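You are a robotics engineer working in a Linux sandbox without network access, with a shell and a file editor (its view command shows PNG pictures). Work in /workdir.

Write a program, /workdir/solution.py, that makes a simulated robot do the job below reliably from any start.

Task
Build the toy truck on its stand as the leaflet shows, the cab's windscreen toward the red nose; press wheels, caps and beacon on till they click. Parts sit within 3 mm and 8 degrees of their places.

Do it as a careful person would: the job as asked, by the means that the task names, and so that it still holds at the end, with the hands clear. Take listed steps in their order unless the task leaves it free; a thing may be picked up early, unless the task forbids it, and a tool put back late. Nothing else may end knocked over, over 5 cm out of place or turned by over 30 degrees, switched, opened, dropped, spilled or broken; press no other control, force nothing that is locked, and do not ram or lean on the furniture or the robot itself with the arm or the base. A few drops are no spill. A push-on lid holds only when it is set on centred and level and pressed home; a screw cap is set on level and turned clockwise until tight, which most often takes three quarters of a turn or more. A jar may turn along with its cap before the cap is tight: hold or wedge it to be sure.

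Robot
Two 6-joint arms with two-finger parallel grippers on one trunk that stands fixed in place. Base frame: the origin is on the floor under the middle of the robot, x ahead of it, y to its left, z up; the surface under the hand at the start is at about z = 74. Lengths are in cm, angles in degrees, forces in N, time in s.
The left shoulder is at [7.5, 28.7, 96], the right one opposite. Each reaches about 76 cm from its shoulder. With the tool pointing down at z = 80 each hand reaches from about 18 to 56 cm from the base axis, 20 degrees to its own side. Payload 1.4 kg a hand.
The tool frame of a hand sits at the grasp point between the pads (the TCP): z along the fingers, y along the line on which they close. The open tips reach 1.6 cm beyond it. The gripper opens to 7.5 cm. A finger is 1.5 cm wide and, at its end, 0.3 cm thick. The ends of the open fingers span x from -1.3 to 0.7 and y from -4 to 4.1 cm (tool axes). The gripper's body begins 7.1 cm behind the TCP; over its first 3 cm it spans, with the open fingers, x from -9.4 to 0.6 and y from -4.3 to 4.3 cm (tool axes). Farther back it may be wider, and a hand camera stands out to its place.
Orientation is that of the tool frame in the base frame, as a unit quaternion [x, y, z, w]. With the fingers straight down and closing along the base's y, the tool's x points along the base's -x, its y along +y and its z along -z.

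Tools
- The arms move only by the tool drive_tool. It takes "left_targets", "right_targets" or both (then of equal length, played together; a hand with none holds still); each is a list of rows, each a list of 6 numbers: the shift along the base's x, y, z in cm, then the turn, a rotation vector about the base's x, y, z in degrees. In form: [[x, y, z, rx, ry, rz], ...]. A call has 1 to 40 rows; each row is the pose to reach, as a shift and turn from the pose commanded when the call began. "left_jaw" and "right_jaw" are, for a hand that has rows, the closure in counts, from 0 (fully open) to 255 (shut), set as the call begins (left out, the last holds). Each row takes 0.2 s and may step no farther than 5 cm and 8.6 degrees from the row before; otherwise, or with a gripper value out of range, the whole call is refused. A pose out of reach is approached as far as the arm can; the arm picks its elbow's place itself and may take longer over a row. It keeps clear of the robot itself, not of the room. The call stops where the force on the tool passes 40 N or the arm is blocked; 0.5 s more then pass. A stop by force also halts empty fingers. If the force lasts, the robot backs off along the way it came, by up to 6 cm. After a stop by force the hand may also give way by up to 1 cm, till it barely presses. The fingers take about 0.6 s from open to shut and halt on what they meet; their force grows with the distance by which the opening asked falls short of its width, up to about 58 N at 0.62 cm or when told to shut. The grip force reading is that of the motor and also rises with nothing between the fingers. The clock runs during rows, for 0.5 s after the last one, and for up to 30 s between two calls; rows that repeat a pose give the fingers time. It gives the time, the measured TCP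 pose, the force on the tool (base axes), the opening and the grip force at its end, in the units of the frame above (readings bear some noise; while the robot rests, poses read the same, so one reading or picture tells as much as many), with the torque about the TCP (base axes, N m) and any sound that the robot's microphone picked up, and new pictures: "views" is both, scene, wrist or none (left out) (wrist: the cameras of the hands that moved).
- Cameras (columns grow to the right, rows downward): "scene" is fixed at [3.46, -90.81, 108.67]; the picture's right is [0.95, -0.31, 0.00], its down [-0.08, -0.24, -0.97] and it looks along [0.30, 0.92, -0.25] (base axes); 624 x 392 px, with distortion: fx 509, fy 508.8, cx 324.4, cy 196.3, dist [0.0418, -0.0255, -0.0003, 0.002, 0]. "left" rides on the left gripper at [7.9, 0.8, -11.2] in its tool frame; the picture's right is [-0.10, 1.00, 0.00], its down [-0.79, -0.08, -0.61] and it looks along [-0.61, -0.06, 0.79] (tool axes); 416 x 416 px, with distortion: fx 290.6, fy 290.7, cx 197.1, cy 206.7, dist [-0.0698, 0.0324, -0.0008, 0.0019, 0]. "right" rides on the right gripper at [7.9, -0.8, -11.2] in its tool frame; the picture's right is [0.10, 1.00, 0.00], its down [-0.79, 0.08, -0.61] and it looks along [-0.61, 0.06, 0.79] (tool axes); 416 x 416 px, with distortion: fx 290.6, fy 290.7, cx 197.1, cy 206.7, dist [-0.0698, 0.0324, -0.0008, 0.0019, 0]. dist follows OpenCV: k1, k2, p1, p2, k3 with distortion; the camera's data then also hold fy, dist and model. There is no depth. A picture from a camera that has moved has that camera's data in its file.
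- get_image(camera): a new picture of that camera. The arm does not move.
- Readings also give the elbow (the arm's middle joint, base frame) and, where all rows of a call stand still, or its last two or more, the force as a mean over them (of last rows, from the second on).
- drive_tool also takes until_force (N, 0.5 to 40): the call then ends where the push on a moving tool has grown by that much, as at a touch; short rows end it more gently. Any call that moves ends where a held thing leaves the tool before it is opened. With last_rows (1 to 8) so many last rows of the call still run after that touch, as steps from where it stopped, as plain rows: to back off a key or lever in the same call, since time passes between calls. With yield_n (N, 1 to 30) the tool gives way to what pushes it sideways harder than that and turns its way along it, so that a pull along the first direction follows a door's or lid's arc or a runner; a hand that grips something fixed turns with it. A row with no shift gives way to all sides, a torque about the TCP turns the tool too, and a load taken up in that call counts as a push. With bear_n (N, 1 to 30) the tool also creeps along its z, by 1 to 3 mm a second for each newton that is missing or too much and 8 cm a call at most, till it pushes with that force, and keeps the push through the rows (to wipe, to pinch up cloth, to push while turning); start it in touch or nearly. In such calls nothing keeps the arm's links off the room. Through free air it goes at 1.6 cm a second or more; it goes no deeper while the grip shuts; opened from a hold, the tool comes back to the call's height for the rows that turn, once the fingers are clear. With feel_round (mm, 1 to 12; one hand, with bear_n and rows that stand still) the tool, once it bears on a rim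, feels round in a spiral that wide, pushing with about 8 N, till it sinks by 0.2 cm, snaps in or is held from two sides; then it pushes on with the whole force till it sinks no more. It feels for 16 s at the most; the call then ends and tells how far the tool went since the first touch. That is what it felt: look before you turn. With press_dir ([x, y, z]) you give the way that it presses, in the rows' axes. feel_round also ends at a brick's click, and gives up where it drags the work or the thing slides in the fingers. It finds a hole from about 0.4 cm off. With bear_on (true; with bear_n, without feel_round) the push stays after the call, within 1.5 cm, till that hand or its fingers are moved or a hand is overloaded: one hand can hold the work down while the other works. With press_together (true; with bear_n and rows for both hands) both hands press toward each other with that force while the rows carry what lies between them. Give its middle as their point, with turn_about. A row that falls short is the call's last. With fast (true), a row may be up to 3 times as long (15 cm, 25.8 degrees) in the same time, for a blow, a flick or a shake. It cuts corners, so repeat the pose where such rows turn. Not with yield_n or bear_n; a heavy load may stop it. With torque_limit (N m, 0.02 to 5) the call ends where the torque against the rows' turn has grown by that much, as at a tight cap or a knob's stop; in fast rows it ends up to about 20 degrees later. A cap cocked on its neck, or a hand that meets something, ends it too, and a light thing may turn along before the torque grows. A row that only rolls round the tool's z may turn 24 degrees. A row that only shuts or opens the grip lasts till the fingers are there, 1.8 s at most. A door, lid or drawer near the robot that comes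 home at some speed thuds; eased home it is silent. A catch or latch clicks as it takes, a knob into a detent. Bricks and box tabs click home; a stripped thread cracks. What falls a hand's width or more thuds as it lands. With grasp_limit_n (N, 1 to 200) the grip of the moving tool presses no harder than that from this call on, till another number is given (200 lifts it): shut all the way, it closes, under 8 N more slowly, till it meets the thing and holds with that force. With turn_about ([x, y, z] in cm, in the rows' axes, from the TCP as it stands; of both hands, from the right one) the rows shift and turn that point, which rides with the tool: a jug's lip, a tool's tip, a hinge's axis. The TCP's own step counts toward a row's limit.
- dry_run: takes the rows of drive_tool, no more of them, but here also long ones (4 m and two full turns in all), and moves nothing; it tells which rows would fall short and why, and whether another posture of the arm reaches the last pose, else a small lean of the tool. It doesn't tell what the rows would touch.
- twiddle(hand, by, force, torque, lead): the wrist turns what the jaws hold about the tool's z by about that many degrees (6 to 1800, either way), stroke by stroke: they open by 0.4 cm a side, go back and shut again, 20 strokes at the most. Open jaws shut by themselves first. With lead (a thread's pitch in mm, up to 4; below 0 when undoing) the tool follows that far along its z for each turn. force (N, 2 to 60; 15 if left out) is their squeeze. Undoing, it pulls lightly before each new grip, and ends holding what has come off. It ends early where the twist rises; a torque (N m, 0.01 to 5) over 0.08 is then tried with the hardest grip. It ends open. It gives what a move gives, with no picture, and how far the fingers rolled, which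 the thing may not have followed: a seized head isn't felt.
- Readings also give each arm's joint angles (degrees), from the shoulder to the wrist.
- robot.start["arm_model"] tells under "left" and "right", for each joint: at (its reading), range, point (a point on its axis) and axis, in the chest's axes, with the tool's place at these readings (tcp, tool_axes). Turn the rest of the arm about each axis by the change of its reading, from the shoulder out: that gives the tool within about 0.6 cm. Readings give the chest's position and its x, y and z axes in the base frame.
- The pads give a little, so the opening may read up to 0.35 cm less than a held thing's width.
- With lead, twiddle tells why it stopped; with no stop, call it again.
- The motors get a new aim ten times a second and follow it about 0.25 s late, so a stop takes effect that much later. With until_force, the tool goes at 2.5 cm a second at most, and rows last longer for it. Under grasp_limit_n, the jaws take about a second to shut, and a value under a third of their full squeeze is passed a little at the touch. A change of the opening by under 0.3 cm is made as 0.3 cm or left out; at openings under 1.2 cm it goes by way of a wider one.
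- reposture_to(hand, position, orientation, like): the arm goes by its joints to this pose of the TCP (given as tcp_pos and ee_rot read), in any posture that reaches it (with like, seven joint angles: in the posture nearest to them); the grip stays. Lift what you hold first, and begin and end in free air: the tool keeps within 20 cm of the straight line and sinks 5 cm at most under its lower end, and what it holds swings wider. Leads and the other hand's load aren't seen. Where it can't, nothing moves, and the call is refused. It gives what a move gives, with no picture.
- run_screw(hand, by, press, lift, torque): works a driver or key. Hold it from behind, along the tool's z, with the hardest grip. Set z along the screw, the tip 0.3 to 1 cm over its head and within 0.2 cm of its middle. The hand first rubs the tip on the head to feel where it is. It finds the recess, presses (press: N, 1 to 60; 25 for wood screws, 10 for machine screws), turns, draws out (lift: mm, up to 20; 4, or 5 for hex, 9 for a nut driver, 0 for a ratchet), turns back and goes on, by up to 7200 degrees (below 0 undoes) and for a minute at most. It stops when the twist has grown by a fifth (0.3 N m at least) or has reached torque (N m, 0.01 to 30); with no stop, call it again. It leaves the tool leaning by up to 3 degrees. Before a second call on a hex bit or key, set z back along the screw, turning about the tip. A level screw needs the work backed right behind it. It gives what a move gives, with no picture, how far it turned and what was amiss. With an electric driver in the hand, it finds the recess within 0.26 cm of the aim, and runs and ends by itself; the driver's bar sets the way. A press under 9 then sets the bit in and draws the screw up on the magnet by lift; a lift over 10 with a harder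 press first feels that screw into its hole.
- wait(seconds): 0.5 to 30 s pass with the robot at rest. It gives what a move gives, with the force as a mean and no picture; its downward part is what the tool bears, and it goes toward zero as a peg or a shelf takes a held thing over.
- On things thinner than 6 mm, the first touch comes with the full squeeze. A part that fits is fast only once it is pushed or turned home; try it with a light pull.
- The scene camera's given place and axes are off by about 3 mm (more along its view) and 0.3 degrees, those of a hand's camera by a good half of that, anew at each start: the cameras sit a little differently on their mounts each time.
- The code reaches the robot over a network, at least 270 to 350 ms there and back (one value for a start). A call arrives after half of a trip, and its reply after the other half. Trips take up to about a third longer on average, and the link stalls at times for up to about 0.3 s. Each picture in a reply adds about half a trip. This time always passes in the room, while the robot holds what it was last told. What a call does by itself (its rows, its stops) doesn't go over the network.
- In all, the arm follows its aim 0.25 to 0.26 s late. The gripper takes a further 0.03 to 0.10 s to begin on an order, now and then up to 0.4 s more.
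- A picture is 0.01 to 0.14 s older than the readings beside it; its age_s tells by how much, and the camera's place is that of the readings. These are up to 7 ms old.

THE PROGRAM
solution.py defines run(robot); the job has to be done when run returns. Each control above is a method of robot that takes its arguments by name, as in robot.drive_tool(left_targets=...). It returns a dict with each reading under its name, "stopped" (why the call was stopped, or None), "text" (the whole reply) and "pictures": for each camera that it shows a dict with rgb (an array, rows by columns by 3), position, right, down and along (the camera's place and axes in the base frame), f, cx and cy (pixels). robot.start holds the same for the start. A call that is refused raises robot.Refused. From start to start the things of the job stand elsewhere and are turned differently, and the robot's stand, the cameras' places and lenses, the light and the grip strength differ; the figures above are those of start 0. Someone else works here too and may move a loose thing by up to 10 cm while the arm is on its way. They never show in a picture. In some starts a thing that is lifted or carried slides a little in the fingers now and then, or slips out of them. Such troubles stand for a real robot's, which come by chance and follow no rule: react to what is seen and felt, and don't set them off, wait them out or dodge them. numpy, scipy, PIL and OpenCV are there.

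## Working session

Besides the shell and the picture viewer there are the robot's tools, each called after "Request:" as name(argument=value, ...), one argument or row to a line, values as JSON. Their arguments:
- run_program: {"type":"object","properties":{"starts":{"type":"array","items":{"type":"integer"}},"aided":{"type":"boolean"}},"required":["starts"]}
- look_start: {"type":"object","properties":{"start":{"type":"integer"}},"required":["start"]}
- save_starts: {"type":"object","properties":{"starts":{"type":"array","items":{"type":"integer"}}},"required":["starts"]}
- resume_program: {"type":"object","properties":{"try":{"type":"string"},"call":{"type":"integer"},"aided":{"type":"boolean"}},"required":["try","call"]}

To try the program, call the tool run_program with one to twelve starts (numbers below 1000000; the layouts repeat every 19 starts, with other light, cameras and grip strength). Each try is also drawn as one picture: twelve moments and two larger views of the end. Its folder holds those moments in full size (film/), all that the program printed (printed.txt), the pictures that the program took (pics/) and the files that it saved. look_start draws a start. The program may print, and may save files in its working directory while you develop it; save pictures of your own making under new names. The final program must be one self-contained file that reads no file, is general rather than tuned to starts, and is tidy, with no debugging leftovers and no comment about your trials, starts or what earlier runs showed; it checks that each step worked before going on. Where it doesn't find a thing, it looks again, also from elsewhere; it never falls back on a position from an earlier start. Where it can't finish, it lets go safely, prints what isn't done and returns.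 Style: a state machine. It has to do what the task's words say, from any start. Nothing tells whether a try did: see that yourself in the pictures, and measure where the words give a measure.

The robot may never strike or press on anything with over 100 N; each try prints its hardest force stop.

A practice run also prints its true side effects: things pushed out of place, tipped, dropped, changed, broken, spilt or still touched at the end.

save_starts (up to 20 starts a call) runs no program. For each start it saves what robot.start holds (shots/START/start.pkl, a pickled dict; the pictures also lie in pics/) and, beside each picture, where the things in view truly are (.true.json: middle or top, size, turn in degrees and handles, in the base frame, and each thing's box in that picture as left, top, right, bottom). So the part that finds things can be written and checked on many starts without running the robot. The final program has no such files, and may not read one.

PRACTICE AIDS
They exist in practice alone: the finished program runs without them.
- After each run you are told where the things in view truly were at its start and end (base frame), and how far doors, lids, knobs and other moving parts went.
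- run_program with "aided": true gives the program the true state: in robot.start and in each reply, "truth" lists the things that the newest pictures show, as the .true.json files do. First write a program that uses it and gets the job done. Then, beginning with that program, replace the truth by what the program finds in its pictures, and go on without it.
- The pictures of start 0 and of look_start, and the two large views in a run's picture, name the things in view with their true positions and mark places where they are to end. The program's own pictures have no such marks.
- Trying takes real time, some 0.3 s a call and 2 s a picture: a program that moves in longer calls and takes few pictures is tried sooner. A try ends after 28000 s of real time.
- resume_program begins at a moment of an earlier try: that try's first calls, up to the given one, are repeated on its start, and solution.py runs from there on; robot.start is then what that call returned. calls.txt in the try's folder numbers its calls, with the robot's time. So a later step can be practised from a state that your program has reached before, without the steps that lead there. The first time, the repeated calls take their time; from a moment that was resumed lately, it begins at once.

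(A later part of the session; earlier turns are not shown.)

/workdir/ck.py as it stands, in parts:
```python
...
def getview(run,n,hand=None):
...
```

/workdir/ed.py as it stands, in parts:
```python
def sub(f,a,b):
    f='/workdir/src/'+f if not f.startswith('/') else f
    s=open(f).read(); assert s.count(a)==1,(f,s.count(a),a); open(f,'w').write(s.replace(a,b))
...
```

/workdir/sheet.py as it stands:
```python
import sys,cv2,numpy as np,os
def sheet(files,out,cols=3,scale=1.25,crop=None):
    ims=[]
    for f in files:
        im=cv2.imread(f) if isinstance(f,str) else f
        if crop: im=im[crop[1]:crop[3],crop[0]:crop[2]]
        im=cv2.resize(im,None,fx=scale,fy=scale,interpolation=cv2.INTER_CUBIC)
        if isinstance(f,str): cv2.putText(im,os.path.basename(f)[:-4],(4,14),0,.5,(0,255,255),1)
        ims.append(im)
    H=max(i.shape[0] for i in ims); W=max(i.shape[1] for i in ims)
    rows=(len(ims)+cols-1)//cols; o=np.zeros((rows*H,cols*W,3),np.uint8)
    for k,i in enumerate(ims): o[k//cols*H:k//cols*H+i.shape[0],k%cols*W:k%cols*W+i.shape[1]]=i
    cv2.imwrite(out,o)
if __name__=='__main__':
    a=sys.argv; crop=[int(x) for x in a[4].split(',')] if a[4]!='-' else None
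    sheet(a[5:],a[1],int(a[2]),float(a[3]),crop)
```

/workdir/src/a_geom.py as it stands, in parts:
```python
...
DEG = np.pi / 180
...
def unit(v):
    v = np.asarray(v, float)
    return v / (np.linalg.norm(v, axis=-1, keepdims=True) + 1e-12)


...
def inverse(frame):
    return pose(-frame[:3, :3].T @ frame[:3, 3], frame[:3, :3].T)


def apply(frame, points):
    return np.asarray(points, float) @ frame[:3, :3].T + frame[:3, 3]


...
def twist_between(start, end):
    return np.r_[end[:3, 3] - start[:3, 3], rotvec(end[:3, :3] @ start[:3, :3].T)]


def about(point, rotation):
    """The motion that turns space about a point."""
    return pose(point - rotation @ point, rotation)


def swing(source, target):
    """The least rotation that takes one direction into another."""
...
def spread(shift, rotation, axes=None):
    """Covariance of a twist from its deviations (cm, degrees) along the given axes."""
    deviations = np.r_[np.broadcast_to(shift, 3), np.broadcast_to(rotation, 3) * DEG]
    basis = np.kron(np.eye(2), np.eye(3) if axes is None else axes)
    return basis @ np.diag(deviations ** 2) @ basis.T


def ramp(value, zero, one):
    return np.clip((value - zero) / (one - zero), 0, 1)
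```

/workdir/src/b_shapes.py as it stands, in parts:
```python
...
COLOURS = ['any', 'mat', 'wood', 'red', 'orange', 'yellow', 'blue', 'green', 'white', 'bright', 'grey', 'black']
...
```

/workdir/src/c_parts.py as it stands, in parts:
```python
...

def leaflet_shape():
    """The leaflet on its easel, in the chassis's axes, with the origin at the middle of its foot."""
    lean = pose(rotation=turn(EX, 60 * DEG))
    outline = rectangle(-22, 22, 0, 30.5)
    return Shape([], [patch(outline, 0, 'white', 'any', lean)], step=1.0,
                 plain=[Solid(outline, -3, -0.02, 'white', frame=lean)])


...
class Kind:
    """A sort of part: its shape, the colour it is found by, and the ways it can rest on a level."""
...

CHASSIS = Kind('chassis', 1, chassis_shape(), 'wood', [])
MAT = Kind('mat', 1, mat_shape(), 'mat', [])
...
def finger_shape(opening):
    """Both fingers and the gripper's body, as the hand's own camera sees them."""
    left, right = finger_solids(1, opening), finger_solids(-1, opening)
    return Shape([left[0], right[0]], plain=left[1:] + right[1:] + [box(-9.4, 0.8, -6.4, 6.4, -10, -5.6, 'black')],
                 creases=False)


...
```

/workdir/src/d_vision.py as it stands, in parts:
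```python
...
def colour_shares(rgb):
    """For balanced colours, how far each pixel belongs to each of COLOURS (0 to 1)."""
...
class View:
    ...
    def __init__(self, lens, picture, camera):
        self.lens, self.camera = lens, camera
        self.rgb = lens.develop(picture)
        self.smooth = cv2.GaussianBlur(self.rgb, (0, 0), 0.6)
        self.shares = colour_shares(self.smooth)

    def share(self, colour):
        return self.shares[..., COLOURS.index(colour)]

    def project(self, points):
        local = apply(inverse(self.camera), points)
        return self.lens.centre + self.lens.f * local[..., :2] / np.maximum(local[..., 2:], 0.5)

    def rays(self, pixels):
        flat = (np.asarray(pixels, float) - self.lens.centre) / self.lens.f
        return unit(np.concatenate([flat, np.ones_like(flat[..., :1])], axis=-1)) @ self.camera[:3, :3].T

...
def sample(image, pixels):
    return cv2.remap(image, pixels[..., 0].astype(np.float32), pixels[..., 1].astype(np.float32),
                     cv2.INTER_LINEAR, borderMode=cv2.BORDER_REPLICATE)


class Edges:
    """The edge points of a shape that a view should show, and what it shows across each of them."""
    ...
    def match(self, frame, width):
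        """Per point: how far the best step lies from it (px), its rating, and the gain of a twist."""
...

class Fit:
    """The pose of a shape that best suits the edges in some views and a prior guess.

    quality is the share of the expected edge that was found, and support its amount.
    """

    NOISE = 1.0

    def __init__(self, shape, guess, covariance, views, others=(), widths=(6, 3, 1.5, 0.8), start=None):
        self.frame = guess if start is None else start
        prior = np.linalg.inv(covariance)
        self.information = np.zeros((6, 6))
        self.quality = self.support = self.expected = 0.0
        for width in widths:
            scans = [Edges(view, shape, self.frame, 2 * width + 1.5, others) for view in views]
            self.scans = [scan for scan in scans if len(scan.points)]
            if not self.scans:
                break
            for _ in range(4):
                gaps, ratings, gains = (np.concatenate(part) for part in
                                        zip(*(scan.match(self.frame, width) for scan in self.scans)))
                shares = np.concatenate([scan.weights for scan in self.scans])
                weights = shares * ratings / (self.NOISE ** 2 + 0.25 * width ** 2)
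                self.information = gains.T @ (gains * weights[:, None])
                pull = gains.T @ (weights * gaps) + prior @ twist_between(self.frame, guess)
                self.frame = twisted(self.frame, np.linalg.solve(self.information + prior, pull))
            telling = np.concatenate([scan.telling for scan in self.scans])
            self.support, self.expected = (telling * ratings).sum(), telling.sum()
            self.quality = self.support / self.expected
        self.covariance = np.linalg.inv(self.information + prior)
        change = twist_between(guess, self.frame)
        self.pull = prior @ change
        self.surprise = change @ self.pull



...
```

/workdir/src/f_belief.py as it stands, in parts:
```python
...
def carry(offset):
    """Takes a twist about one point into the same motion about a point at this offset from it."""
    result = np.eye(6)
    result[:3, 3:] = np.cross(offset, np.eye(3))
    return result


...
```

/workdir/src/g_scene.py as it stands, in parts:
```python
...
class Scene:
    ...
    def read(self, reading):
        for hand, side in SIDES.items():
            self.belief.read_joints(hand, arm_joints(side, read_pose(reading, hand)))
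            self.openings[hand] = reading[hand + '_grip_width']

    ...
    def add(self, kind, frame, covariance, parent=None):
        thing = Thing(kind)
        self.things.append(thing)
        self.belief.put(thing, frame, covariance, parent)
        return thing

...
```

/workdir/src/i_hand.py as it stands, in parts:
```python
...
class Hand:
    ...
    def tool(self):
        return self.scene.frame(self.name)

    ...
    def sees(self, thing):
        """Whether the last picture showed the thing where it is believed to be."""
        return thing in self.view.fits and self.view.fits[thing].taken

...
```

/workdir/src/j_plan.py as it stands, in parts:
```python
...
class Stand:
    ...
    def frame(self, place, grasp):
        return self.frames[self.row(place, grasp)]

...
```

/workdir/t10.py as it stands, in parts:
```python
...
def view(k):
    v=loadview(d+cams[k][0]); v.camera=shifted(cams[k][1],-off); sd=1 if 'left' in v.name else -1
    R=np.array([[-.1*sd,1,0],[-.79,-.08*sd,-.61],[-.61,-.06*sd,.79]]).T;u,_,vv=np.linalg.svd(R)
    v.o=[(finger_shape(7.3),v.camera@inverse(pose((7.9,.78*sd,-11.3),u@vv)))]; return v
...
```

```bash
cd /workdir && cat ck.py show.py nn.sh; cat dry.py
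```

```text
from replay import *
import re
exec(open('/workdir/rec.py').read())
def note(*a): print(*a)
ROBOT[0]=type('R',(),{'n':0})()
def ck(run,n): return restore('/workdir/runs/'+run,n,None)
_LOGS={}
def getview(run,n,hand=None):
    d='runs/'+run
    if d not in _LOGS: _LOGS[d]=records(d+'/log.pkl'),records(d+'/seen.pkl'),int(open(d+'/first.txt').read()) if os.path.exists(d+'/first.txt') else 0
    log,seen,first=_LOGS[d]
    while not log[n-first][2]['pictures']: n+=1
    pics=log[n-first][2]['pictures']; h=hand or list(pics)[0]; p=dict(pics[h]); p['rgb']=cv2.imdecode(p['rgb'],1)
    s=[s for s in seen if s[0]==n and s[1]==h][-1]; L=Lens(p); L.casts=list(s[3]); v=View(L,p,s[2]); v.hand=h; v.n=n
    v.tool=s[4]; v.opening=s[5]; v.things=[(KINDS[k],f) for k,f,_ in s[6]]; v.reading=log[n-first][2]
    return v
def held(v,kind): return min((t for t in v.things if t[0] is kind),key=lambda t:np.linalg.norm(t[1][:3,3]-v.tool[:3,3]))
def blk(v,t): return [(k.shape,f) for k,f in v.things if f is not t[1]]+[(finger_shape(round(v.opening,1)),v.tool)]
# usage: show.py run cols scale crop n1 n2 ... [run2 n..]   (n = call number; suffix l/r picks the hand; prefix + draws the estimate)
from replay import *
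a=sys.argv; cols=int(a[2]); scale=float(a[3]); crop=None if a[4]=='-' else [int(x) for x in a[4].split(',')]
KINDS={k.name:k for k in [CHASSIS,MAT,LEAFLET]+LOOSE_KINDS}
ims=[]
for x in [a[1]]+a[5:]:
    if 'start' in x:
        d='runs/'+x; log=records(d+'/log.pkl'); seen=records(d+'/seen.pkl') if os.path.exists(d+'/seen.pkl') else []
        first=int(open(d+'/first.txt').read()) if os.path.exists(d+'/first.txt') else 0; continue
    over=x[0]=='+'; x=x.lstrip('+'); h={'l':'left','r':'right'}.get(x[-1]); n=int(x.rstrip('lr'))
    while not log[n-first][2]['pictures']: n+=1
    pics=log[n-first][2]['pictures']; h=h or list(pics)[0]; p=dict(pics[h]); p['rgb']=cv2.imdecode(p['rgb'],1)
    s=[s for s in seen if s[0]==n and s[1]==h]; L=Lens(p)
    if s: L.casts=list(s[-1][3])
    v=View(L,p,s[-1][2] if s else np.eye(4))
    items=[(KINDS[k].shape,f) for k,f,_ in s[-1][6] if k not in('mat','leaflet')] if over and s else []
    ims.append(draw(v,items,scale,crop,others=[(finger_shape(round(s[-1][5],1)),s[-1][4])] if items else (),text='%s #%d %s'%(d[-7:],n,h)))
sheet(ims,'v/a.png',cols,1)
#!/bin/bash
# nn.sh run from to [width]
awk -v a=$2 -v b=$3 '{ if (match($0,/[#@][0-9]+/)) n=substr($0,RSTART+1,RLENGTH-1)+0; if (n>=a && n<=b) print }' runs/$1/notes.txt | grep -vE '^(choose|release|plan|recover|bring|insert|check|pick) @' | grep -vE "${5:-^  #[0-9]+ [lr] }" | sed -E 's/ +/ /g; s/\[ /[/g; s/ \]/]/g' | cut -c1-${4:-170}
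# kinematic dry run of the whole job: no vision, no physics
from t16 import *
import types, traceback
class Refused(Exception): pass
class Bot:
    Refused=Refused
    def __init__(s,start):
        s.start=start; s.cmd={h:read_pose(start,h) for h in SIDES}; s.w={h:7.5 for h in SIDES}; s.n=0; s.job=None; s.rows=0
    def reading(s,heard=None):
        r=dict(stopped=None,text='',pictures={},heard=heard)
        for h in SIDES: r[h+'_tcp_pos']=s.cmd[h][:3,3]; r[h+'_ee_rot']=Rotation.from_matrix(s.cmd[h][:3,:3]).as_quat(); r[h+'_grip_width']=s.w[h]
        return r
    def drive_tool(s,**k):
        s.n+=1; heard=None
        for h in SIDES:
            if h+'_targets' in k:
                rows=np.array(k[h+'_targets']); s.rows+=len(rows); assert len(rows)<=40 and np.isfinite(rows).all()
                fr=[s.cmd[h]]+[twisted(s.cmd[h],r*[1,1,1,DEG,DEG,DEG]) for r in rows]
                for a,b in zip(fr,fr[1:]):
                    t=twist_between(a,b); assert np.linalg.norm(t[:3])<=5 and np.linalg.norm(t[3:])<=8.6*DEG,('row',t)
                s.cmd[h]=fr[-1]
                if h+'_jaw' in k:
                    s.w[h]=min(7.5,7.6*(1-k[h+'_jaw']/255))
                    if k[h+'_jaw']==255 and s.state=='pick': s.w[h]=s.job.move.width-.1
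                    if k[h+'_jaw']==255 and s.state=='squeeze': s.w[h]=3.8; heard='snap'
        if s.state=='press' and len(rows)==18: heard='snap'
        return s.reading(heard)
V=types.SimpleNamespace(fits={})
Scene.observe=lambda *a:V
Scene.check_fingers=Scene.find_leaflet=Scene.discover=lambda *a:None
Scene.review=Scene.check_ends=Hand.sees=lambda *a:True
_route=Room.route
def route(self,start,end,opening,load=None,margin=1.0):
    r=_route(self,start,end,opening,load,margin)
    if r is None and os.environ.get('WHY'):
        b=self.scene.belief
        for nm,q in (('start',start),('end',end)):
            T=b.tool_at(self.hand,q); print('  ',nm,(q/DEG).round(),T[:3,3].round(1),'z',T[:3,2].round(2),'fits',self.arm_fits(q,.5),'gap %.2f %.2f'%(self.hand_gap(T,opening),self.hand_gap(T,opening,load)),'low %.1f'%self.lowest(T,opening,load))
            for up in (1,2,4,7):
                q2=b.joints_near(self.hand,shifted(T,up*EZ)); T2=b.tool_at(self.hand,q2); print('      up',up,'room %.0f'%(joint_room(q2)/DEG),self.arm_fits(q2,.5),'gap %.2f'%self.hand_gap(T2,opening,load),end='')
            print()
        qa,qb=[b.joints_near(self.hand,shifted(b.tool_at(self.hand,q),5*EZ)) for q in (start,end)]
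        for a,c in ((start,qa),(qa,qb),(qb,end)):
            print('   leg',' '.join('%s%.1f/%.0f'%('' if self.arm_fits(q,.5) else 'X',self.hand_gap(b.tool_at(self.hand,q),opening,load),self.lowest(b.tool_at(self.hand,q),opening,load)) for q in between(self.side,a,c,1.5,5*DEG)))
        if os.environ['WHY']=='1': sys.exit()
    return r
Room.route=route
def dry(s,seed=0,show=False,move=None):
    sc=mkscene(s); bot=Bot(pickle.load(open(f'shots/{s}/start.pkl','rb'))); job=Job(bot); bot.job=job
    for h in job.hands.values(): h.scene=sc; h.view=V
    job.scene=sc; sc.read(bot.start); rng=np.random.default_rng(seed*100+s)
    for h in SIDES: sc.belief.values[h]=np.r_[Belief.ARM_SPREAD*rng.normal(size=18)*np.r_[[.4]*3,[.7]*15],np.zeros(6)]*(seed>0)
    for t in sc.things: t.sure=True; t.fitted=t.kind not in LOOSE_KINDS
    job.steps=leaflet_steps(sc); out=[]; state=job.choose; t0=time.time(); moves=0; bad=0
    while state and bot.n<1200:
        bot.state=name=state.__name__; t1=time.time()
        try:
            state=state()
            if name=='plan':
                m=job.move; moves+=1; job.thing.rests=getattr(job.thing,'rests',0)+(not m.seat)
                if job.thing.rests>3: job.failures+=3; raise Setback('LOOP')
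                out.append('%s[%s w%.1f %s>%s c%.1f %s]'%(job.thing,m.hand[0],m.width,desc(m,m.source)[5:],desc(m,m.target)[5:],m.cost,m.target[:2,3].round() if m.seat else 'rest'))
            if name=='put_down':
                t=job.thing; kind=t.kind; F=sc.frame(t); r=min((turn(EZ,y)@r[0] for r in kind.rests for y in np.arange(0,360,2)*DEG),key=lambda R:np.linalg.norm(R-F[:3,:3])) if kind is MOTOR else F[:3,:3]
                F[:3,:3]=r; F[2,3]+=(76.1 if kind is DECK else MAT_LEVEL if sc.off_mat(F[:3,3])<0 else TABLE_LEVEL)-apply(F,kind.shape.corners)[:,2].min(); sc.belief.put(t,F,spread(.01,.01))
            if time.time()-t1>12: out.append('!slow %s %.0f'%(name,time.time()-t1))
        except Setback as e:
            out.append('!%s %s %s: %s'%(name,job.thing,sc.frame(job.thing)[:3,3].round(),e)); bad+=1; job.failures+=1; state=job.recover
            if job.failures>=3:
                seat=job.seat if job.seat and not job.seat.done and job.seat.kind is job.thing.kind else job.seats[0]; t=seat.thing or job.thing
                out.append('!!GIVE UP'); seat.thing=t; seat.done=t.fitted=True; sc.belief.put(t,seat.frame,spread(.01,.01),seat.base.thing); job.failures=0
                for h in job.hands.values(): h.load=None
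                state=job.choose
        except Exception: out.append('!'+traceback.format_exc()[-500:]); break
    print('== start',s,'seed',seed,sc.frame(sc.chassis)[:2,3],'cpu %.0f'%(time.time()-t0),'moves',moves,'calls',bot.n,'rows',bot.rows,'bad',bad)
    txt=' '.join(o for o in out if show or o[0]=='!')
    if txt: print(txt[:1500])
    sys.stdout.flush()
if __name__=='__main__':
    for s in sys.argv[3:]: dry(int(s),int(sys.argv[2]),sys.argv[1]=='all')
```

```bash
cd /workdir && export OMP_NUM_THREADS=1 OPENBLAS_NUM_THREADS=1; ./nn.sh 015_start3 228 262 150 'XXXX' | grep -v relocate | sed 's/mat:[^ ]* //; s/lea:[^ ]* //' | head -60
```

```text
 #228 l cha:0.49/31/14 mot:0.43/18/18 whe:0.12/3/13! whe:0.48/24/1 lea:0.94/9/1
 #229 l cha:0.47/49/2 mot:0.53/34/3 mot:0.28/3/8! mot:0.67/39/6 mot:0.73/38/7 whe:0.16/3/1! whe:0.28/8/0! whe:0.46/20/0 spa:0.73/54/1 spa
 #230 l cha:0.48/49/0 mot:0.51/23/1 mot:0.47/18/1 mot:0.79/43/2 mot:0.89/49/1 whe:0.38/3/0! whe:0.46/15/0 spa:0.67/40/1 spa:0.56/42/0
 #231 l cha:0.45/41/2 mot:0.52/23/1 mot:0.50/20/3 mot:0.83/44/0 mot:0.81/47/2 whe:0.31/3/0! whe:0.44/13/0 spa:0.68/43/0 spa:0.60/44/0
 #232 l cha:0.28/27/6! mot:0.51/21/0 mot:0.39/14/1! mot:0.78/43/0 mot:0.89/49/0 whe:0.17/2/0! whe:0.31/3/0! whe:0.42/13/0 spa:0.70/44/0 spa:0.57/42/0
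 #233 l cha:0.46/47/2 mot:0.49/21/1 mot:0.46/17/0 mot:0.83/46/0 mot:0.91/51/0 whe:0.11/0/0! whe:0.25/2/0! whe:0.44/14/0 spa:0.71/45/0 spa:0.56/41/0
 I mouth wheel #233 off [0.07 0.03 1.26] ang 0.4 F [-3. 1. 2.] w 4.06 
 I adv #234 off [0.08 -0.02 0.6] ang 2.5 F [1. 6. 5.] w 4.06 
 I adv #235 off [-0.22 -0.24 1.55] ang 0.6 F [2. -1. -2.] w 4.06 
 #236 l cha:0.44/43/4 mot:0.49/22/0 mot:0.67/36/34 whe:0.45/13/0 spa:0.00/0/0! spa:0.00/0/0!
 #237 l cha:0.15/14/9! mot:0.04/2/7! mot:0.18/7/1! mot:0.01/0/0! mot:0.15/8/3! whe:0.11/1/0! whe:0.48/17/0 spa:0.00/0/0! spa:0.00/0/0!
 #238 l cha:0.13/12/10! mot:0.04/2/7! mot:0.16/6/0! mot:0.02/0/0! mot:0.13/7/4! whe:0.11/1/0! whe:0.48/15/0
 #239 l cha:0.43/36/15 mot:0.39/25/10! mot:0.65/31/12 mot:0.03/0/2! mot:0.00/0/0! whe:0.51/18/0
 #240 l cha:0.06/5/2! mot:0.11/7/5! mot:0.19/7/0! mot:0.03/1/1! mot:0.16/9/3! whe:0.04/0/0! whe:0.37/15/0!
 I mouth wheel #240 off [0.01 -0.01 1.22] ang 4.8 F [-2. -1. 6.] w 4.06 
 I adv #241 off [-0.08 -0.31 1.06] ang 4.0 F [0. 6. 8.] w 4.06 
 I adv #242 off [-0.08 -0.13 1.] ang 0.8 F [3. 0. -1.] w 4.06 
 #243 l cha:0.39/35/19! mot:0.36/23/14! mot:0.66/30/4 mot:0.06/3/2! mot:0.00/0/0! whe:0.05/0/0! whe:0.05/0/0! whe:0.42/15/0
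 #244 l cha:0.07/9/4! mot:0.23/17/8! mot:0.29/11/4! mot:0.85/25/20 mot:0.66/13/4 whe:0.22/6/0! whe:0.28/5/0! whe:0.40/12/1 lea:0.39/3/0!
 #245 l cha:0.52/51/7 mot:0.32/14/7! mot:0.02/0/3! mot:0.63/46/7 mot:0.65/29/4 whe:0.18/4/0! whe:0.33/8/0! whe:0.41/14/0
 #246 l cha:0.26/28/17! mot:0.39/16/8! mot:0.21/3/1! mot:0.42/39/27 mot:0.38/25/12! whe:0.04/1/2! whe:0.09/2/7! whe:0.39/14/0!
 #247 l cha:0.09/5/3! mot:0.14/10/11! mot:0.13/7/3! mot:0.32/15/8! mot:0.10/3/7! whe:0.43/11/0
 I mouth wheel #247 off [-0.35 -0.79 2.24] ang 1.6 F [-3. 1. 2.] w 4.06 
 I adv #248 off [-0.19 -0.11 0.03] ang 1.1 F [-3. 0. 2.] w 4.06 
 I in #248 off [-0.19 -0.11 0.03] ang 1.1 F [-3. 0. 2.] w 4.06 
 I adv #249 off [-0.24 -0.18 0.01] ang 1.3 F [-2. 1. 1.] w 4.06 
 #251 l cha:0.12/21/7! mot:0.28/29/39! mot:0.37/25/12! mot:0.20/12/21! mot:0.30/28/14! whe:0.07/2/6! whe:0.17/5/15! whe:0.67/32/16 lea:0.
 I sits wheel #251 off [0.02 -0.09 0.19] ang 5.9 F [0. -1. 1.] w 4.76 
squeeze @251 wheel left
 #252 l cha:0.15/27/24! mot:0.21/21/21! mot:0.18/16/28! whe:0.23/11/20! whe:0.46/19/3
 #253 l cha:0.16/27/0! mot:0.21/21/18! mot:0.31/26/59! whe:0.21/9/16! whe:0.42/17/4
 I jaws #255 3.92 
 #257 l cha:0.32/64/9! mot:0.36/40/4! mot:0.50/46/8 whe:0.44/15/0 whe:0.06/1/1!
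 SETBACK @257 squeeze: the wheel did not click
 #259 l cha:0.46/129/6 mot:0.59/55/5 mot:0.64/53/13 mot:0.80/60/2 mot:0.79/47/1 whe:0.28/10/0! whe:0.19/6/0! whe:0.04/2/0! lea:0.88/21/5
 #260 l cha:0.33/77/7! mot:0.23/5/5! mot:0.32/36/6! mot:0.43/41/6 whe:0.42/18/6 whe:0.45/25/11 bea:0.69/33/0 cap:0.44/21/3
 #261 l cha:0.32/55/8! mot:0.61/32/6 mot:0.29/24/8! mot:0.51/25/2 mot:0.64/37/2 whe:0.48/12/0 whe:0.71/34/7 cap:0.42/14/2
 SETBACK @261 check: the wheel does not sit in its place
study @261 wheel left
 #262 l cha:0.40/10/1 mot:0.11/1/0! whe:0.62/27/1
 move wheel left w 4.2 cost 4.6 z [0.47 -0.48 -0.74] [0. -0.71 -0.71] from [31.3 33.8 75.9] to [32.6 32.2 77.3] rest
```

```bash
cd /workdir && export OMP_NUM_THREADS=1 OPENBLAS_NUM_THREADS=1; python3 show.py 015_start3 3 1.1 - +230 +233 +236 +237 +240 +245
```

```text
(no output)
```

View /workdir/v/a.png

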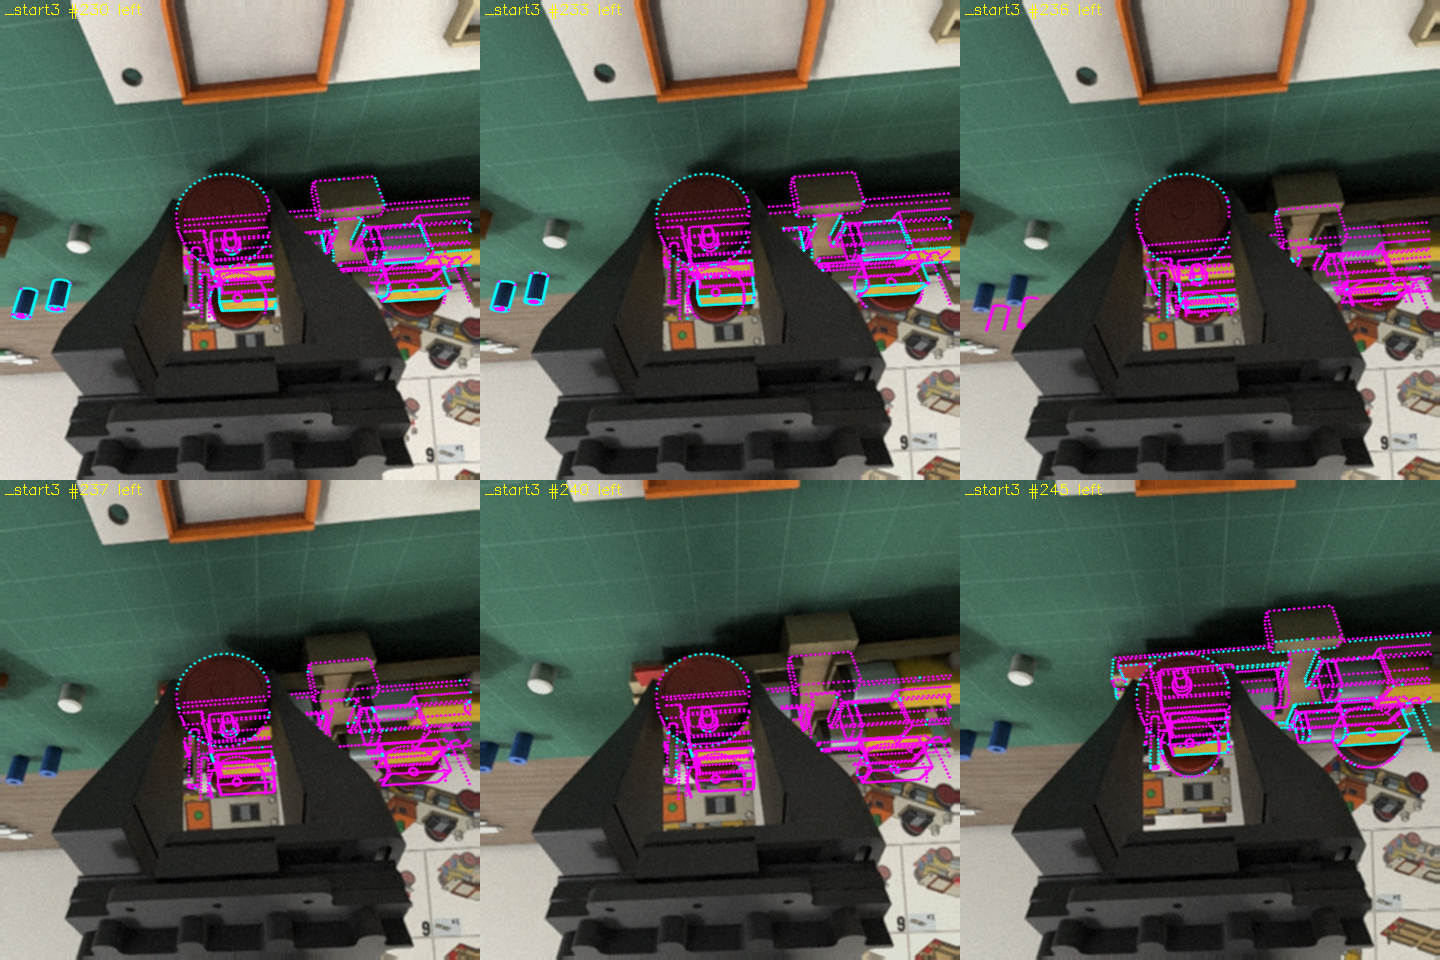

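```bash
cd /workdir && export OMP_NUM_THREADS=1 OPENBLAS_NUM_THREADS=1; cat replay.py | head -40; head -c 700 shots/3/pics/*left.true.json 2>/dev/null || ls shots/3 shots/3/pics; cat > t29.py <<'E'
from ck import *
ims=[]
for run,ns in (('015_start3',range(2,26)),('015_start5',range(2,26)),('015_start8',range(2,26))):
    acc=np.zeros((320,700)); w=np.zeros((320,700))+1e-6
    X,Y=np.meshgrid(np.arange(700)*.1-35,-(np.arange(320)*.1)+11.5)
    done=set()
    for n in ns:
        v=getview(run,n)
        if v.n in done: continue
        done.add(v.n)
        M=[f for k,f in v.things if k is MAT]
        if not M: continue
        P=apply(M[0],np.stack([X,Y,0*X],-1)); px=v.project(P)
        g=np.log(v.rgb.mean(axis=2)+5); g=g-cv2.GaussianBlur(g,(0,0),2.5)
        ok=sample(cv2.erode((v.share('mat')>.5).astype(np.float32)*v.lens.inside,np.ones((7,7))),px)>.99
        ok&=(px>0).all(-1)&(px<436).all(-1)
        d=np.linalg.norm(P-v.camera[:3,3],axis=-1); ww=ok/d**6*1e8
        acc+=ww*sample(g.astype(np.float32),px); w+=ww
    ims.append(np.clip(128+acc/w*1500,0,255).astype(np.uint8))
cv2.imwrite('v/a.png',cv2.resize(np.vstack(ims),None,fx=1.3,fy=1.3))
E
python3 t29.py
```

```text
from dev import *
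def records(f):
    f=open(f,'rb'); out=[]
    try:
        while 1: out.append(pickle.load(f))
    except EOFError: return out
def loadlog(d,pics=True):
    log=records(d+'/log.pkl')
    if len(log)==1: log=log[0]
    for n,kw,r in log:
        for p in r['pictures'].values():
            if pics: p['rgb']=cv2.imdecode(p['rgb'],1)
    return log
def brief(v): return ' '.join('%s:%.2f/%d/%.0f'%(str(k)[:3],x.quality,x.support,x.surprise) for k,x in v.fits.items() if x.expected>8)
NAMES={'drive motor':'motor','bottle cap wheel':'wheel','spacer':'spacer','post cap':'cap','truck cab':'cab','battery pack':'battery','truck deck':'deck','beacon':'beacon'}
def truth(s):
    out={}
    for f in glob.glob(f'/workdir/shots/{s%19}/pics/*.true.json'):
        for t in json.load(open(f))['things']:
            if t['name'] in NAMES: out[(NAMES[t['name']],tuple(t['centre']))]=t
    return [(k[0],np.array(k[1]),t) for k,t in out.items()]
def tile(v,t,frame,text,S=150):
    c=v.project(apply(frame,t.shape.middle)); r=max(16,1.5*v.lens.f*t.shape.radius/np.linalg.norm(frame[:3,3]-v.camera[:3,3]))
    sc=S/(2*r); M=np.array([[sc,0,S/2-sc*c[0]],[0,sc,S/2-sc*c[1]]])
    im=cv2.warpAffine(v.rgb.clip(0,255).astype(np.uint8)[:,:,::-1].copy(),M,(S,S),flags=cv2.INTER_CUBIC)
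    e=Edges(v,t.shape,frame,0)
    if len(e.points):
        for p in e.pixels: cv2.circle(im,tuple(np.round((p*sc+M[:,2])*16).astype(int)),6,(255,0,255),-1,cv2.LINE_AA,4)
    for k,l in enumerate(text.split('|')): cv2.putText(im,l,(2,10+k*(S-14)),0,.36,(0,255,255),1)
    return im
{"time_s": 0.0, "things": [{"name": "drive motor", "centre": [46.8, 33.3, 76.7], "size": [6.3, 2.2, 3.2], "yaw": 156.0, "tilt": 0, "foot_top_z": [75.1, 78.3], "box": [327, 159, 368, 205]}, {"name": "drive motor", "centre": [45.2, 17.8, 76.7], "size": [6.3, 2.2, 3.2], "yaw": -173.0, "tilt": 0, "foot_top_z": [75.1, 78.3], "box": [223, 163, 247, 208]}, {"name": "drive motor", "centre": [41.0, 39.1, 75.6], "size": [6.3, 2.2, 3.2], "yaw": 28.0, "tilt": 0, "foot_top_z": [74.0, 77.2], "box": [381, 107, 413, 158]}, {"name": "drive motor", "centre": [29.1, 20.9, 76.7], "size": [6.3, 2.2, 3.2], "yaw": -98.0, "tilt": 0, "foot_top_z": [75.1, 78.3], "box": [223, 43, 288, 70]}, {"name": "spacer", "centre"
```

View /workdir/v/a.png

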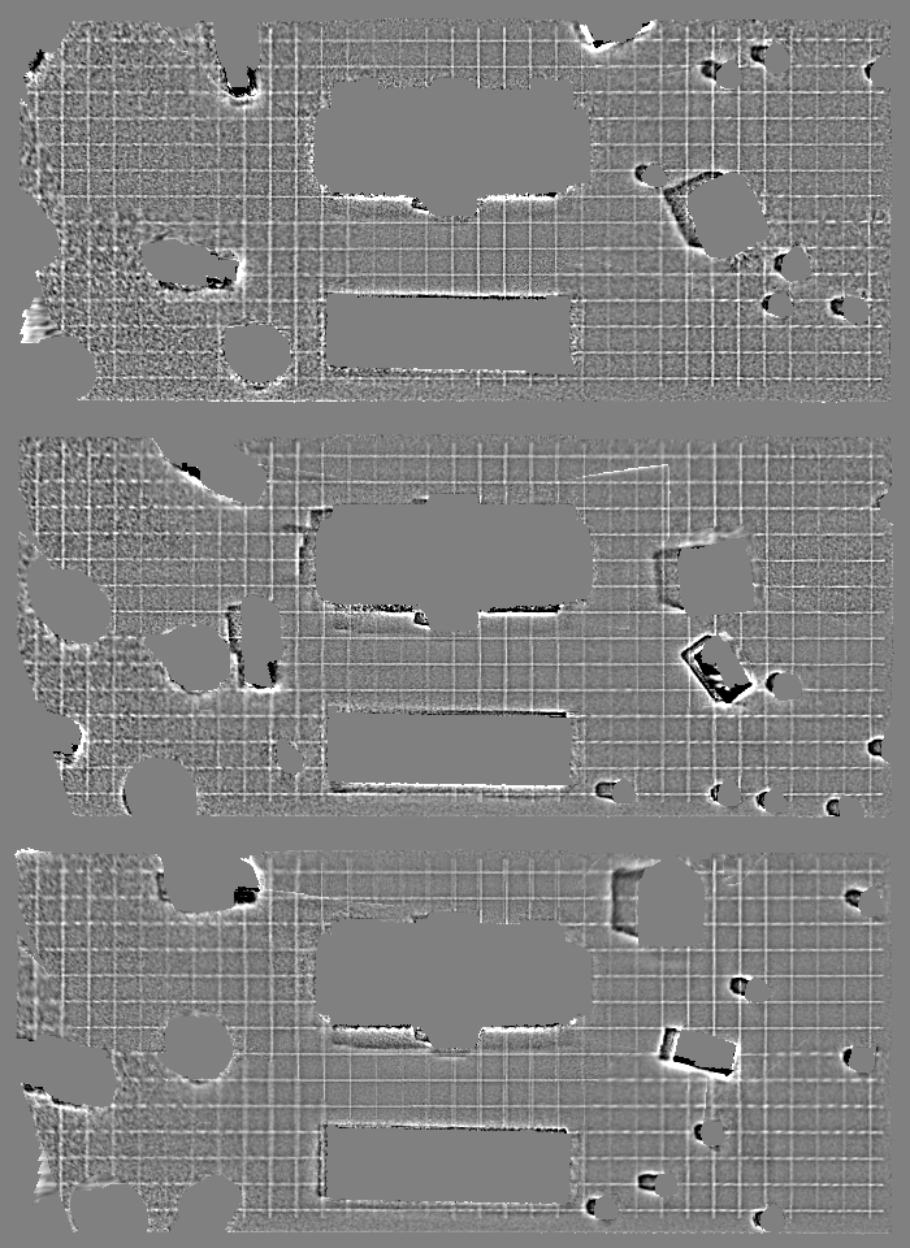

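```bash
cd /workdir && export OMP_NUM_THREADS=1 OPENBLAS_NUM_THREADS=1; cp -r src src_bak2; cat dev.py | head -30; cat > /tmp/p.py <<'E'
from ed import *
sub('d_vision','''class Fit:
    """The pose''','''class Lines(Edges):
    """The stretches of the mat's grid that a view should show, and the bright ridges across each of them."""

    def __init__(self, view, shape, frame, reach, others=()):
        self.view = view
        spots = shape.points[:, None] + np.linspace(-0.8, 0.8, 17)[:, None] * shape.tangents[:, None]
        index = np.flatnonzero(np.linalg.norm(apply(frame, shape.points) - view.camera[:3, 3], axis=1) < 38)
        index = index[view.sees(apply(frame, shape.points[index]))]
        index = index[view.sees(apply(frame, spots[index, ::8].reshape(-1, 3)), others).reshape(-1, 3).all(axis=1)]
        self.spots = view.project(apply(frame, spots[index]))
        if len(index):
            bare = sample(view.bare, self.spots).min(axis=1) > 0.5
            index, self.spots = index[bare], self.spots[bare]
        self.points = shape.points[index]
        if not len(index):
            return
        self.pixels, along = self.spots[:, 8], self.spots[:, -1] - self.spots[:, 0]
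        self.normals = unit(along[:, ::-1] * [-1, 1])
        self.telling = ramp(np.linalg.norm(along, axis=1), 4, 20)
        self.weights = 6 * self.telling
        if reach:
            self.scan(reach)

    def ridges(self, steps):
        """The mean ridge along each stretch, at these distances (px) across it."""
        pixels = self.spots[:, :, None] + steps[:, None] * self.normals[:, None, None]
        return sample(self.view.ridges, pixels.reshape(len(pixels), -1, 2)).reshape(pixels.shape[:3]).mean(axis=1)

    def best_shifts(self, radius, count=1):
        steps = np.arange(-int(radius), int(radius) + 1)
        shifts = np.stack(np.meshgrid(steps, steps), axis=-1).reshape(-1, 2)
        wide = np.arange(-int(1.5 * radius) - 1, int(1.5 * radius) + 2)
        profiles = cv2.GaussianBlur(self.ridges(wide).clip(0, 0.03) ** 2, (0, 1), 1.0)
        columns = np.round(shifts @ self.normals.T).astype(int) - wide[0]
        scores = profiles[np.arange(len(profiles)), columns] @ self.telling
        return shifts[[(scores * (1 - 0.3 * (shifts ** 2).sum(axis=1) / radius ** 2)).argmax()]]

    def scan(self, reach):
        steps = np.arange(-int(reach / self.STEP) - 1, int(reach / self.STEP) + 2) * self.STEP
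        profiles = self.ridges(steps)
        before, here, after = profiles[:, :-2], profiles[:, 1:-1], profiles[:, 2:]
        bend = np.minimum(before - 2 * here + after, -1e-9)
        self.offsets = steps[1:-1] + self.STEP * np.clip(0.5 * (before - after) / bend, -0.5, 0.5)
        self.ratings = ((here >= before) & (here > after)) * ramp(here, 0.004, 0.016) * ramp(here, 0.16, 0.1)


class Fit:
    """The pose''')
sub('d_vision','''scans = [Edges(view, shape, self.frame, 2 * width + 1.5, others) for view in views]''','''scans = [scanner(shape)(view, shape, self.frame, 2 * width + 1.5, others) for view in views]''')
sub('d_vision','''class Fit:
    """The pose''','''def scanner(shape):
    return Lines if shape is GRID else Edges


class Fit:
    """The pose''')
sub('d_vision','''        self.shares = colour_shares(self.smooth)
''','''        self.shares = colour_shares(self.smooth)
        light = np.log(self.rgb.clip(0).sum(axis=2) + 10)
        self.ridges = cv2.GaussianBlur(light, (0, 0), 0.7) - cv2.GaussianBlur(light, (0, 0), 1.6)
        self.bare = cv2.erode(colour_shares(cv2.blur(self.rgb, (5, 5)))[..., COLOURS.index('mat')], np.ones((5, 5)))
''')
sub('c_parts','''def leaflet_shape():''','''class Grid:
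    """The lines that are printed on the mat, as stretches from one crossing to the next."""

    PITCH = 2.0

    def __init__(self):
        across = [(x, y - 4.55, 0, 0, 1, 0) for x in range(-32, 33, 2) for y in range(-12, 13, 2)]
        along = [(x, y - 4.55, 0, 1, 0, 0) for x in range(-31, 32, 2) for y in range(-13, 14, 2)]
        self.points, self.tangents = np.hsplit(np.array(across + along, float), 2)
        self.middle = self.points.mean(axis=0)


def leaflet_shape():''')
sub('c_parts','''CHASSIS = Kind(''','''GRID = Grid()
CHASSIS = Kind(''')
E
cat ed.py; PYTHONPATH=.:$PYTHONPATH python3 /tmp/p.py; cat > t30.py <<'E'
from ck import *
def gridfit(v,M=None):
    M=[f for k,f in v.things if k is MAT][0] if M is None else M
    others=[(k.shape,f) for k,f in v.things if k is not MAT]+[(finger_shape(round(v.opening,1)),v.tool)]
    e=Lines(v,GRID,M,0,others)
    if len(e.points)<4: return M,None
    s=e.best_shifts(10)[0]; eye=v.camera[:3,3]; mid=e.pixels.mean(0)
    st=about(eye,swing(v.rays(mid),v.rays(mid+s)))@M
    lever=carry(M[:3,3]-eye); doubt=lever@spread(.5,2)@lever.T
    f=Fit(GRID,M,doubt,[v],others,(3,1.5,.8,.5),st); f.shift=s
    return M,f
if __name__=='__main__':
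  for run in sys.argv[1:2]:
    done=set()
    for n in range(int(sys.argv[2]),int(sys.argv[3]),int(sys.argv[4])):
        v=getview(run,n)
        if v.n in done: continue
        done.add(v.n); t=time.time(); M,f=gridfit(v)
        if f is None or not f.scans: print(v.n,'none'); continue
        g,r,_=f.scans[0].match(f.frame,.5)
        T=M@inverse(f.frame)@v.tool; tw=twist_between(v.tool,T); L=carry(v.tool[:3,3]-f.frame[:3,3]); sd=np.sqrt(np.diag(L@f.covariance@L.T))
        print(v.n,v.hand[0],'n',len(g),'q %.2f rms %.2f'%(f.quality,np.sqrt((r*g*g).sum()/r.sum())),f.shift,'d',tw[:3],(tw[3:]/DEG).round(1),'sd',sd[:3],'%.2fs'%(time.time()-t))
E
python3 t30.py 015_start3 2 60 2;python3 t30.py 015_start3 224 248 2
```

```text
import json,pickle,glob,os,sys
SRC=sorted(glob.glob('/workdir/src/*.py'))
for _f in SRC: exec(compile(open(_f).read(),_f,'exec'))
np.set_printoptions(precision=3,suppress=True,linewidth=200)
def loadpic(png):
    p=json.load(open(png[:-4]+'.json')); p['rgb']=cv2.imread(png)[:,:,::-1].copy(); return p
def campose(p):
    R=np.array([p['right'],p['down'],p['along']],float).T; u,_,v=np.linalg.svd(R); return pose(p['position'],u@v)
_L={}
def loadview(png):
    p=loadpic(png); key=(os.path.dirname(png),png.split('_')[-1])
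    if key not in _L: _L[key]=Lens(p)
    v=View(_L[key],p,campose(p)); v.name=os.path.basename(png); v.given=campose(p); return v
def draw(view,items,scale=2,crop=None,others=(),text=None):
    im=cv2.resize(view.rgb.clip(0,255).astype(np.uint8)[:,:,::-1],None,fx=scale,fy=scale,interpolation=cv2.INTER_CUBIC)
    for shape,frame in items:
        e=Edges(view,shape,frame,3,others)
        if not len(e.points): continue
        g,r,_=e.match(frame,0.8)
        for p,rr in zip(e.pixels,r):
            q=tuple(np.round(((p+.5)*scale-.5)*16).astype(int)); cv2.circle(im,q,12,(255,255,0) if rr>.3 else (255,0,255),-1,cv2.LINE_AA,4)
    if crop is not None: im=im[max(0,int(crop[1]*scale)):int(crop[3]*scale),max(0,int(crop[0]*scale)):int(crop[2]*scale)].copy()
    cv2.putText(im,text or getattr(view,'name',''),(4,14),0,.5,(0,255,255),1)
    return im
from sheet import sheet
def sub(f,a,b):
    f='/workdir/src/'+f if not f.startswith('/') else f
    s=open(f).read(); assert s.count(a)==1,(f,s.count(a),a); open(f,'w').write(s.replace(a,b))
def between(f,a,b,new):
    f='/workdir/src/'+f if not f.startswith('/') else f
    s=open(f).read(); assert s.count(a)==1,(f,s.count(a),a); i=s.index(a); j=s.index(b,i) if b else len(s); open(f,'w').write(s[:i]+new+s[j:])Traceback (most recent call last):
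  File "/tmp/p.py", line 2, in <module>
    sub('d_vision','''class Fit:
    ~~~^^^^^^^^^^^^^^^^^^^^^^^^^
        """The pose''','''class Lines(Edges):
        ^^^^^^^^^^^^^^^^^^^^^^^^^^^^^^^^^^^^^
    ...<45 lines>...
    class Fit:
    ^^^^^^^^^^
        """The pose''')
        ^^^^^^^^^^^^^^^
  File "/workdir/ed.py", line 3, in sub
    s=open(f).read(); assert s.count(a)==1,(f,s.count(a),a); open(f,'w').write(s.replace(a,b))
      ~~~~^^^
FileNotFoundError: [Errno 2] No such file or directory: '/workdir/src/d_vision'
Traceback (most recent call last):
  File "/workdir/t30.py", line 18, in <module>
    done.add(v.n); t=time.time(); M,f=gridfit(v)
                                      ~~~~~~~^^^
  File "/workdir/t30.py", line 3, in gridfit
    M=[f for k,f in v.things if k is MAT][0] if M is None else M
      ~~~~~~~~~~~~~~~~~~~~~~~~~~~~~~~~~~~^^^
IndexError: list index out of range
Traceback (most recent call last):
  File "/workdir/t30.py", line 18, in <module>
    done.add(v.n); t=time.time(); M,f=gridfit(v)
                                      ~~~~~~~^^^
  File "/workdir/t30.py", line 5, in gridfit
    e=Lines(v,GRID,M,0,others)
      ^^^^^
NameError: name 'Lines' is not defined. Did you mean: 'Lens'?
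```

```bash
cd /workdir && export OMP_NUM_THREADS=1 OPENBLAS_NUM_THREADS=1; cat > ed.py <<'E'
import glob
def path(f): return f if f.startswith('/') else glob.glob('/workdir/src/'+f+'*')[0]
def sub(f,a,b):
    f=path(f); s=open(f).read(); assert s.count(a)==1,(f,s.count(a),a); open(f,'w').write(s.replace(a,b))
def between(f,a,b,new):
    f=path(f); s=open(f).read(); assert s.count(a)==1,(f,s.count(a),a); i=s.index(a); j=s.index(b,i) if b else len(s); open(f,'w').write(s[:i]+new+s[j:])
E
cat > p.sh <<'E'
#!/bin/bash
cd /workdir; { echo "from ed import *"; cat; } > /tmp/p.py; PYTHONPATH=.:$PYTHONPATH python3 /tmp/p.py 2>&1 | tail -3 | cut -c1-300
E
chmod +x p.sh; PYTHONPATH=.:$PYTHONPATH python3 /tmp/p.py; python3 t30.py 015_start3 3 60 2;python3 t30.py 015_start3 224 248 2
```

```text
224 l n 173 q 0.61 rms 0.17 [10 -2] d [-0.54 -0.07 -0.13] [-0.7  1.2 -0.8] sd [0.01 0.01 0.01] 0.04s
228 l n 159 q 0.64 rms 0.16 [1 0] d [-0.06 -0.03 -0.06] [-0.3  0.1 -0.5] sd [0.01 0.01 0.01] 0.03s
230 l n 94 q 0.55 rms 0.18 [-7  0] d [ 0.21  0.33 -0.1 ] [ 0.4 -0.8 -0.9] sd [0.01 0.01 0.01] 0.03s
232 l n 94 q 0.54 rms 0.16 [-7  0] d [ 0.24  0.35 -0.13] [ 0.3 -0.8 -1. ] sd [0.01 0.01 0.01] 0.03s
236 l n 89 q 0.22 rms 0.27 [-1 -7] d [0.1  0.35 0.36] [-1.2 -2.7 -0.2] sd [0.02 0.03 0.02] 0.03s
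238 l n 93 q 0.25 rms 0.19 [-2  4] d [-0.27  0.36 -0.02] [-1.9 -0.8 -1.6] sd [0.02 0.03 0.02] 0.03s
240 l n 109 q 0.59 rms 0.15 [  0 -10] d [-0.24  0.52  1.02] [ 0.2 -3.1  0.8] sd [0.01 0.01 0.01] 0.03s
243 l n 70 q 0.14 rms 0.19 [-3  9] d [-0.43  0.26 -0.08] [0.5 2.9 1.5] sd [0.05 0.02 0.04] 0.03s
244 l n 100 q 0.58 rms 0.16 [-6 -5] d [0.25 0.34 0.14] [-0.4  0.1  0.8] sd [0.01 0.01 0.01] 0.02s
246 l n 107 q 0.54 rms 0.17 [-1 -2] d [0.34 0.11 0.14] [-0.2 -0.7  1.5] sd [0.01 0.01 0.01] 0.03sTraceback (most recent call last):
  File "/workdir/t30.py", line 18, in <module>
    done.add(v.n); t=time.time(); M,f=gridfit(v)
                                      ~~~~~~~^^^
  File "/workdir/t30.py", line 3, in gridfit
    M=[f for k,f in v.things if k is MAT][0] if M is None else M
      ~~~~~~~~~~~~~~~~~~~~~~~~~~~~~~~~~~~^^^
IndexError: list index out of range
```

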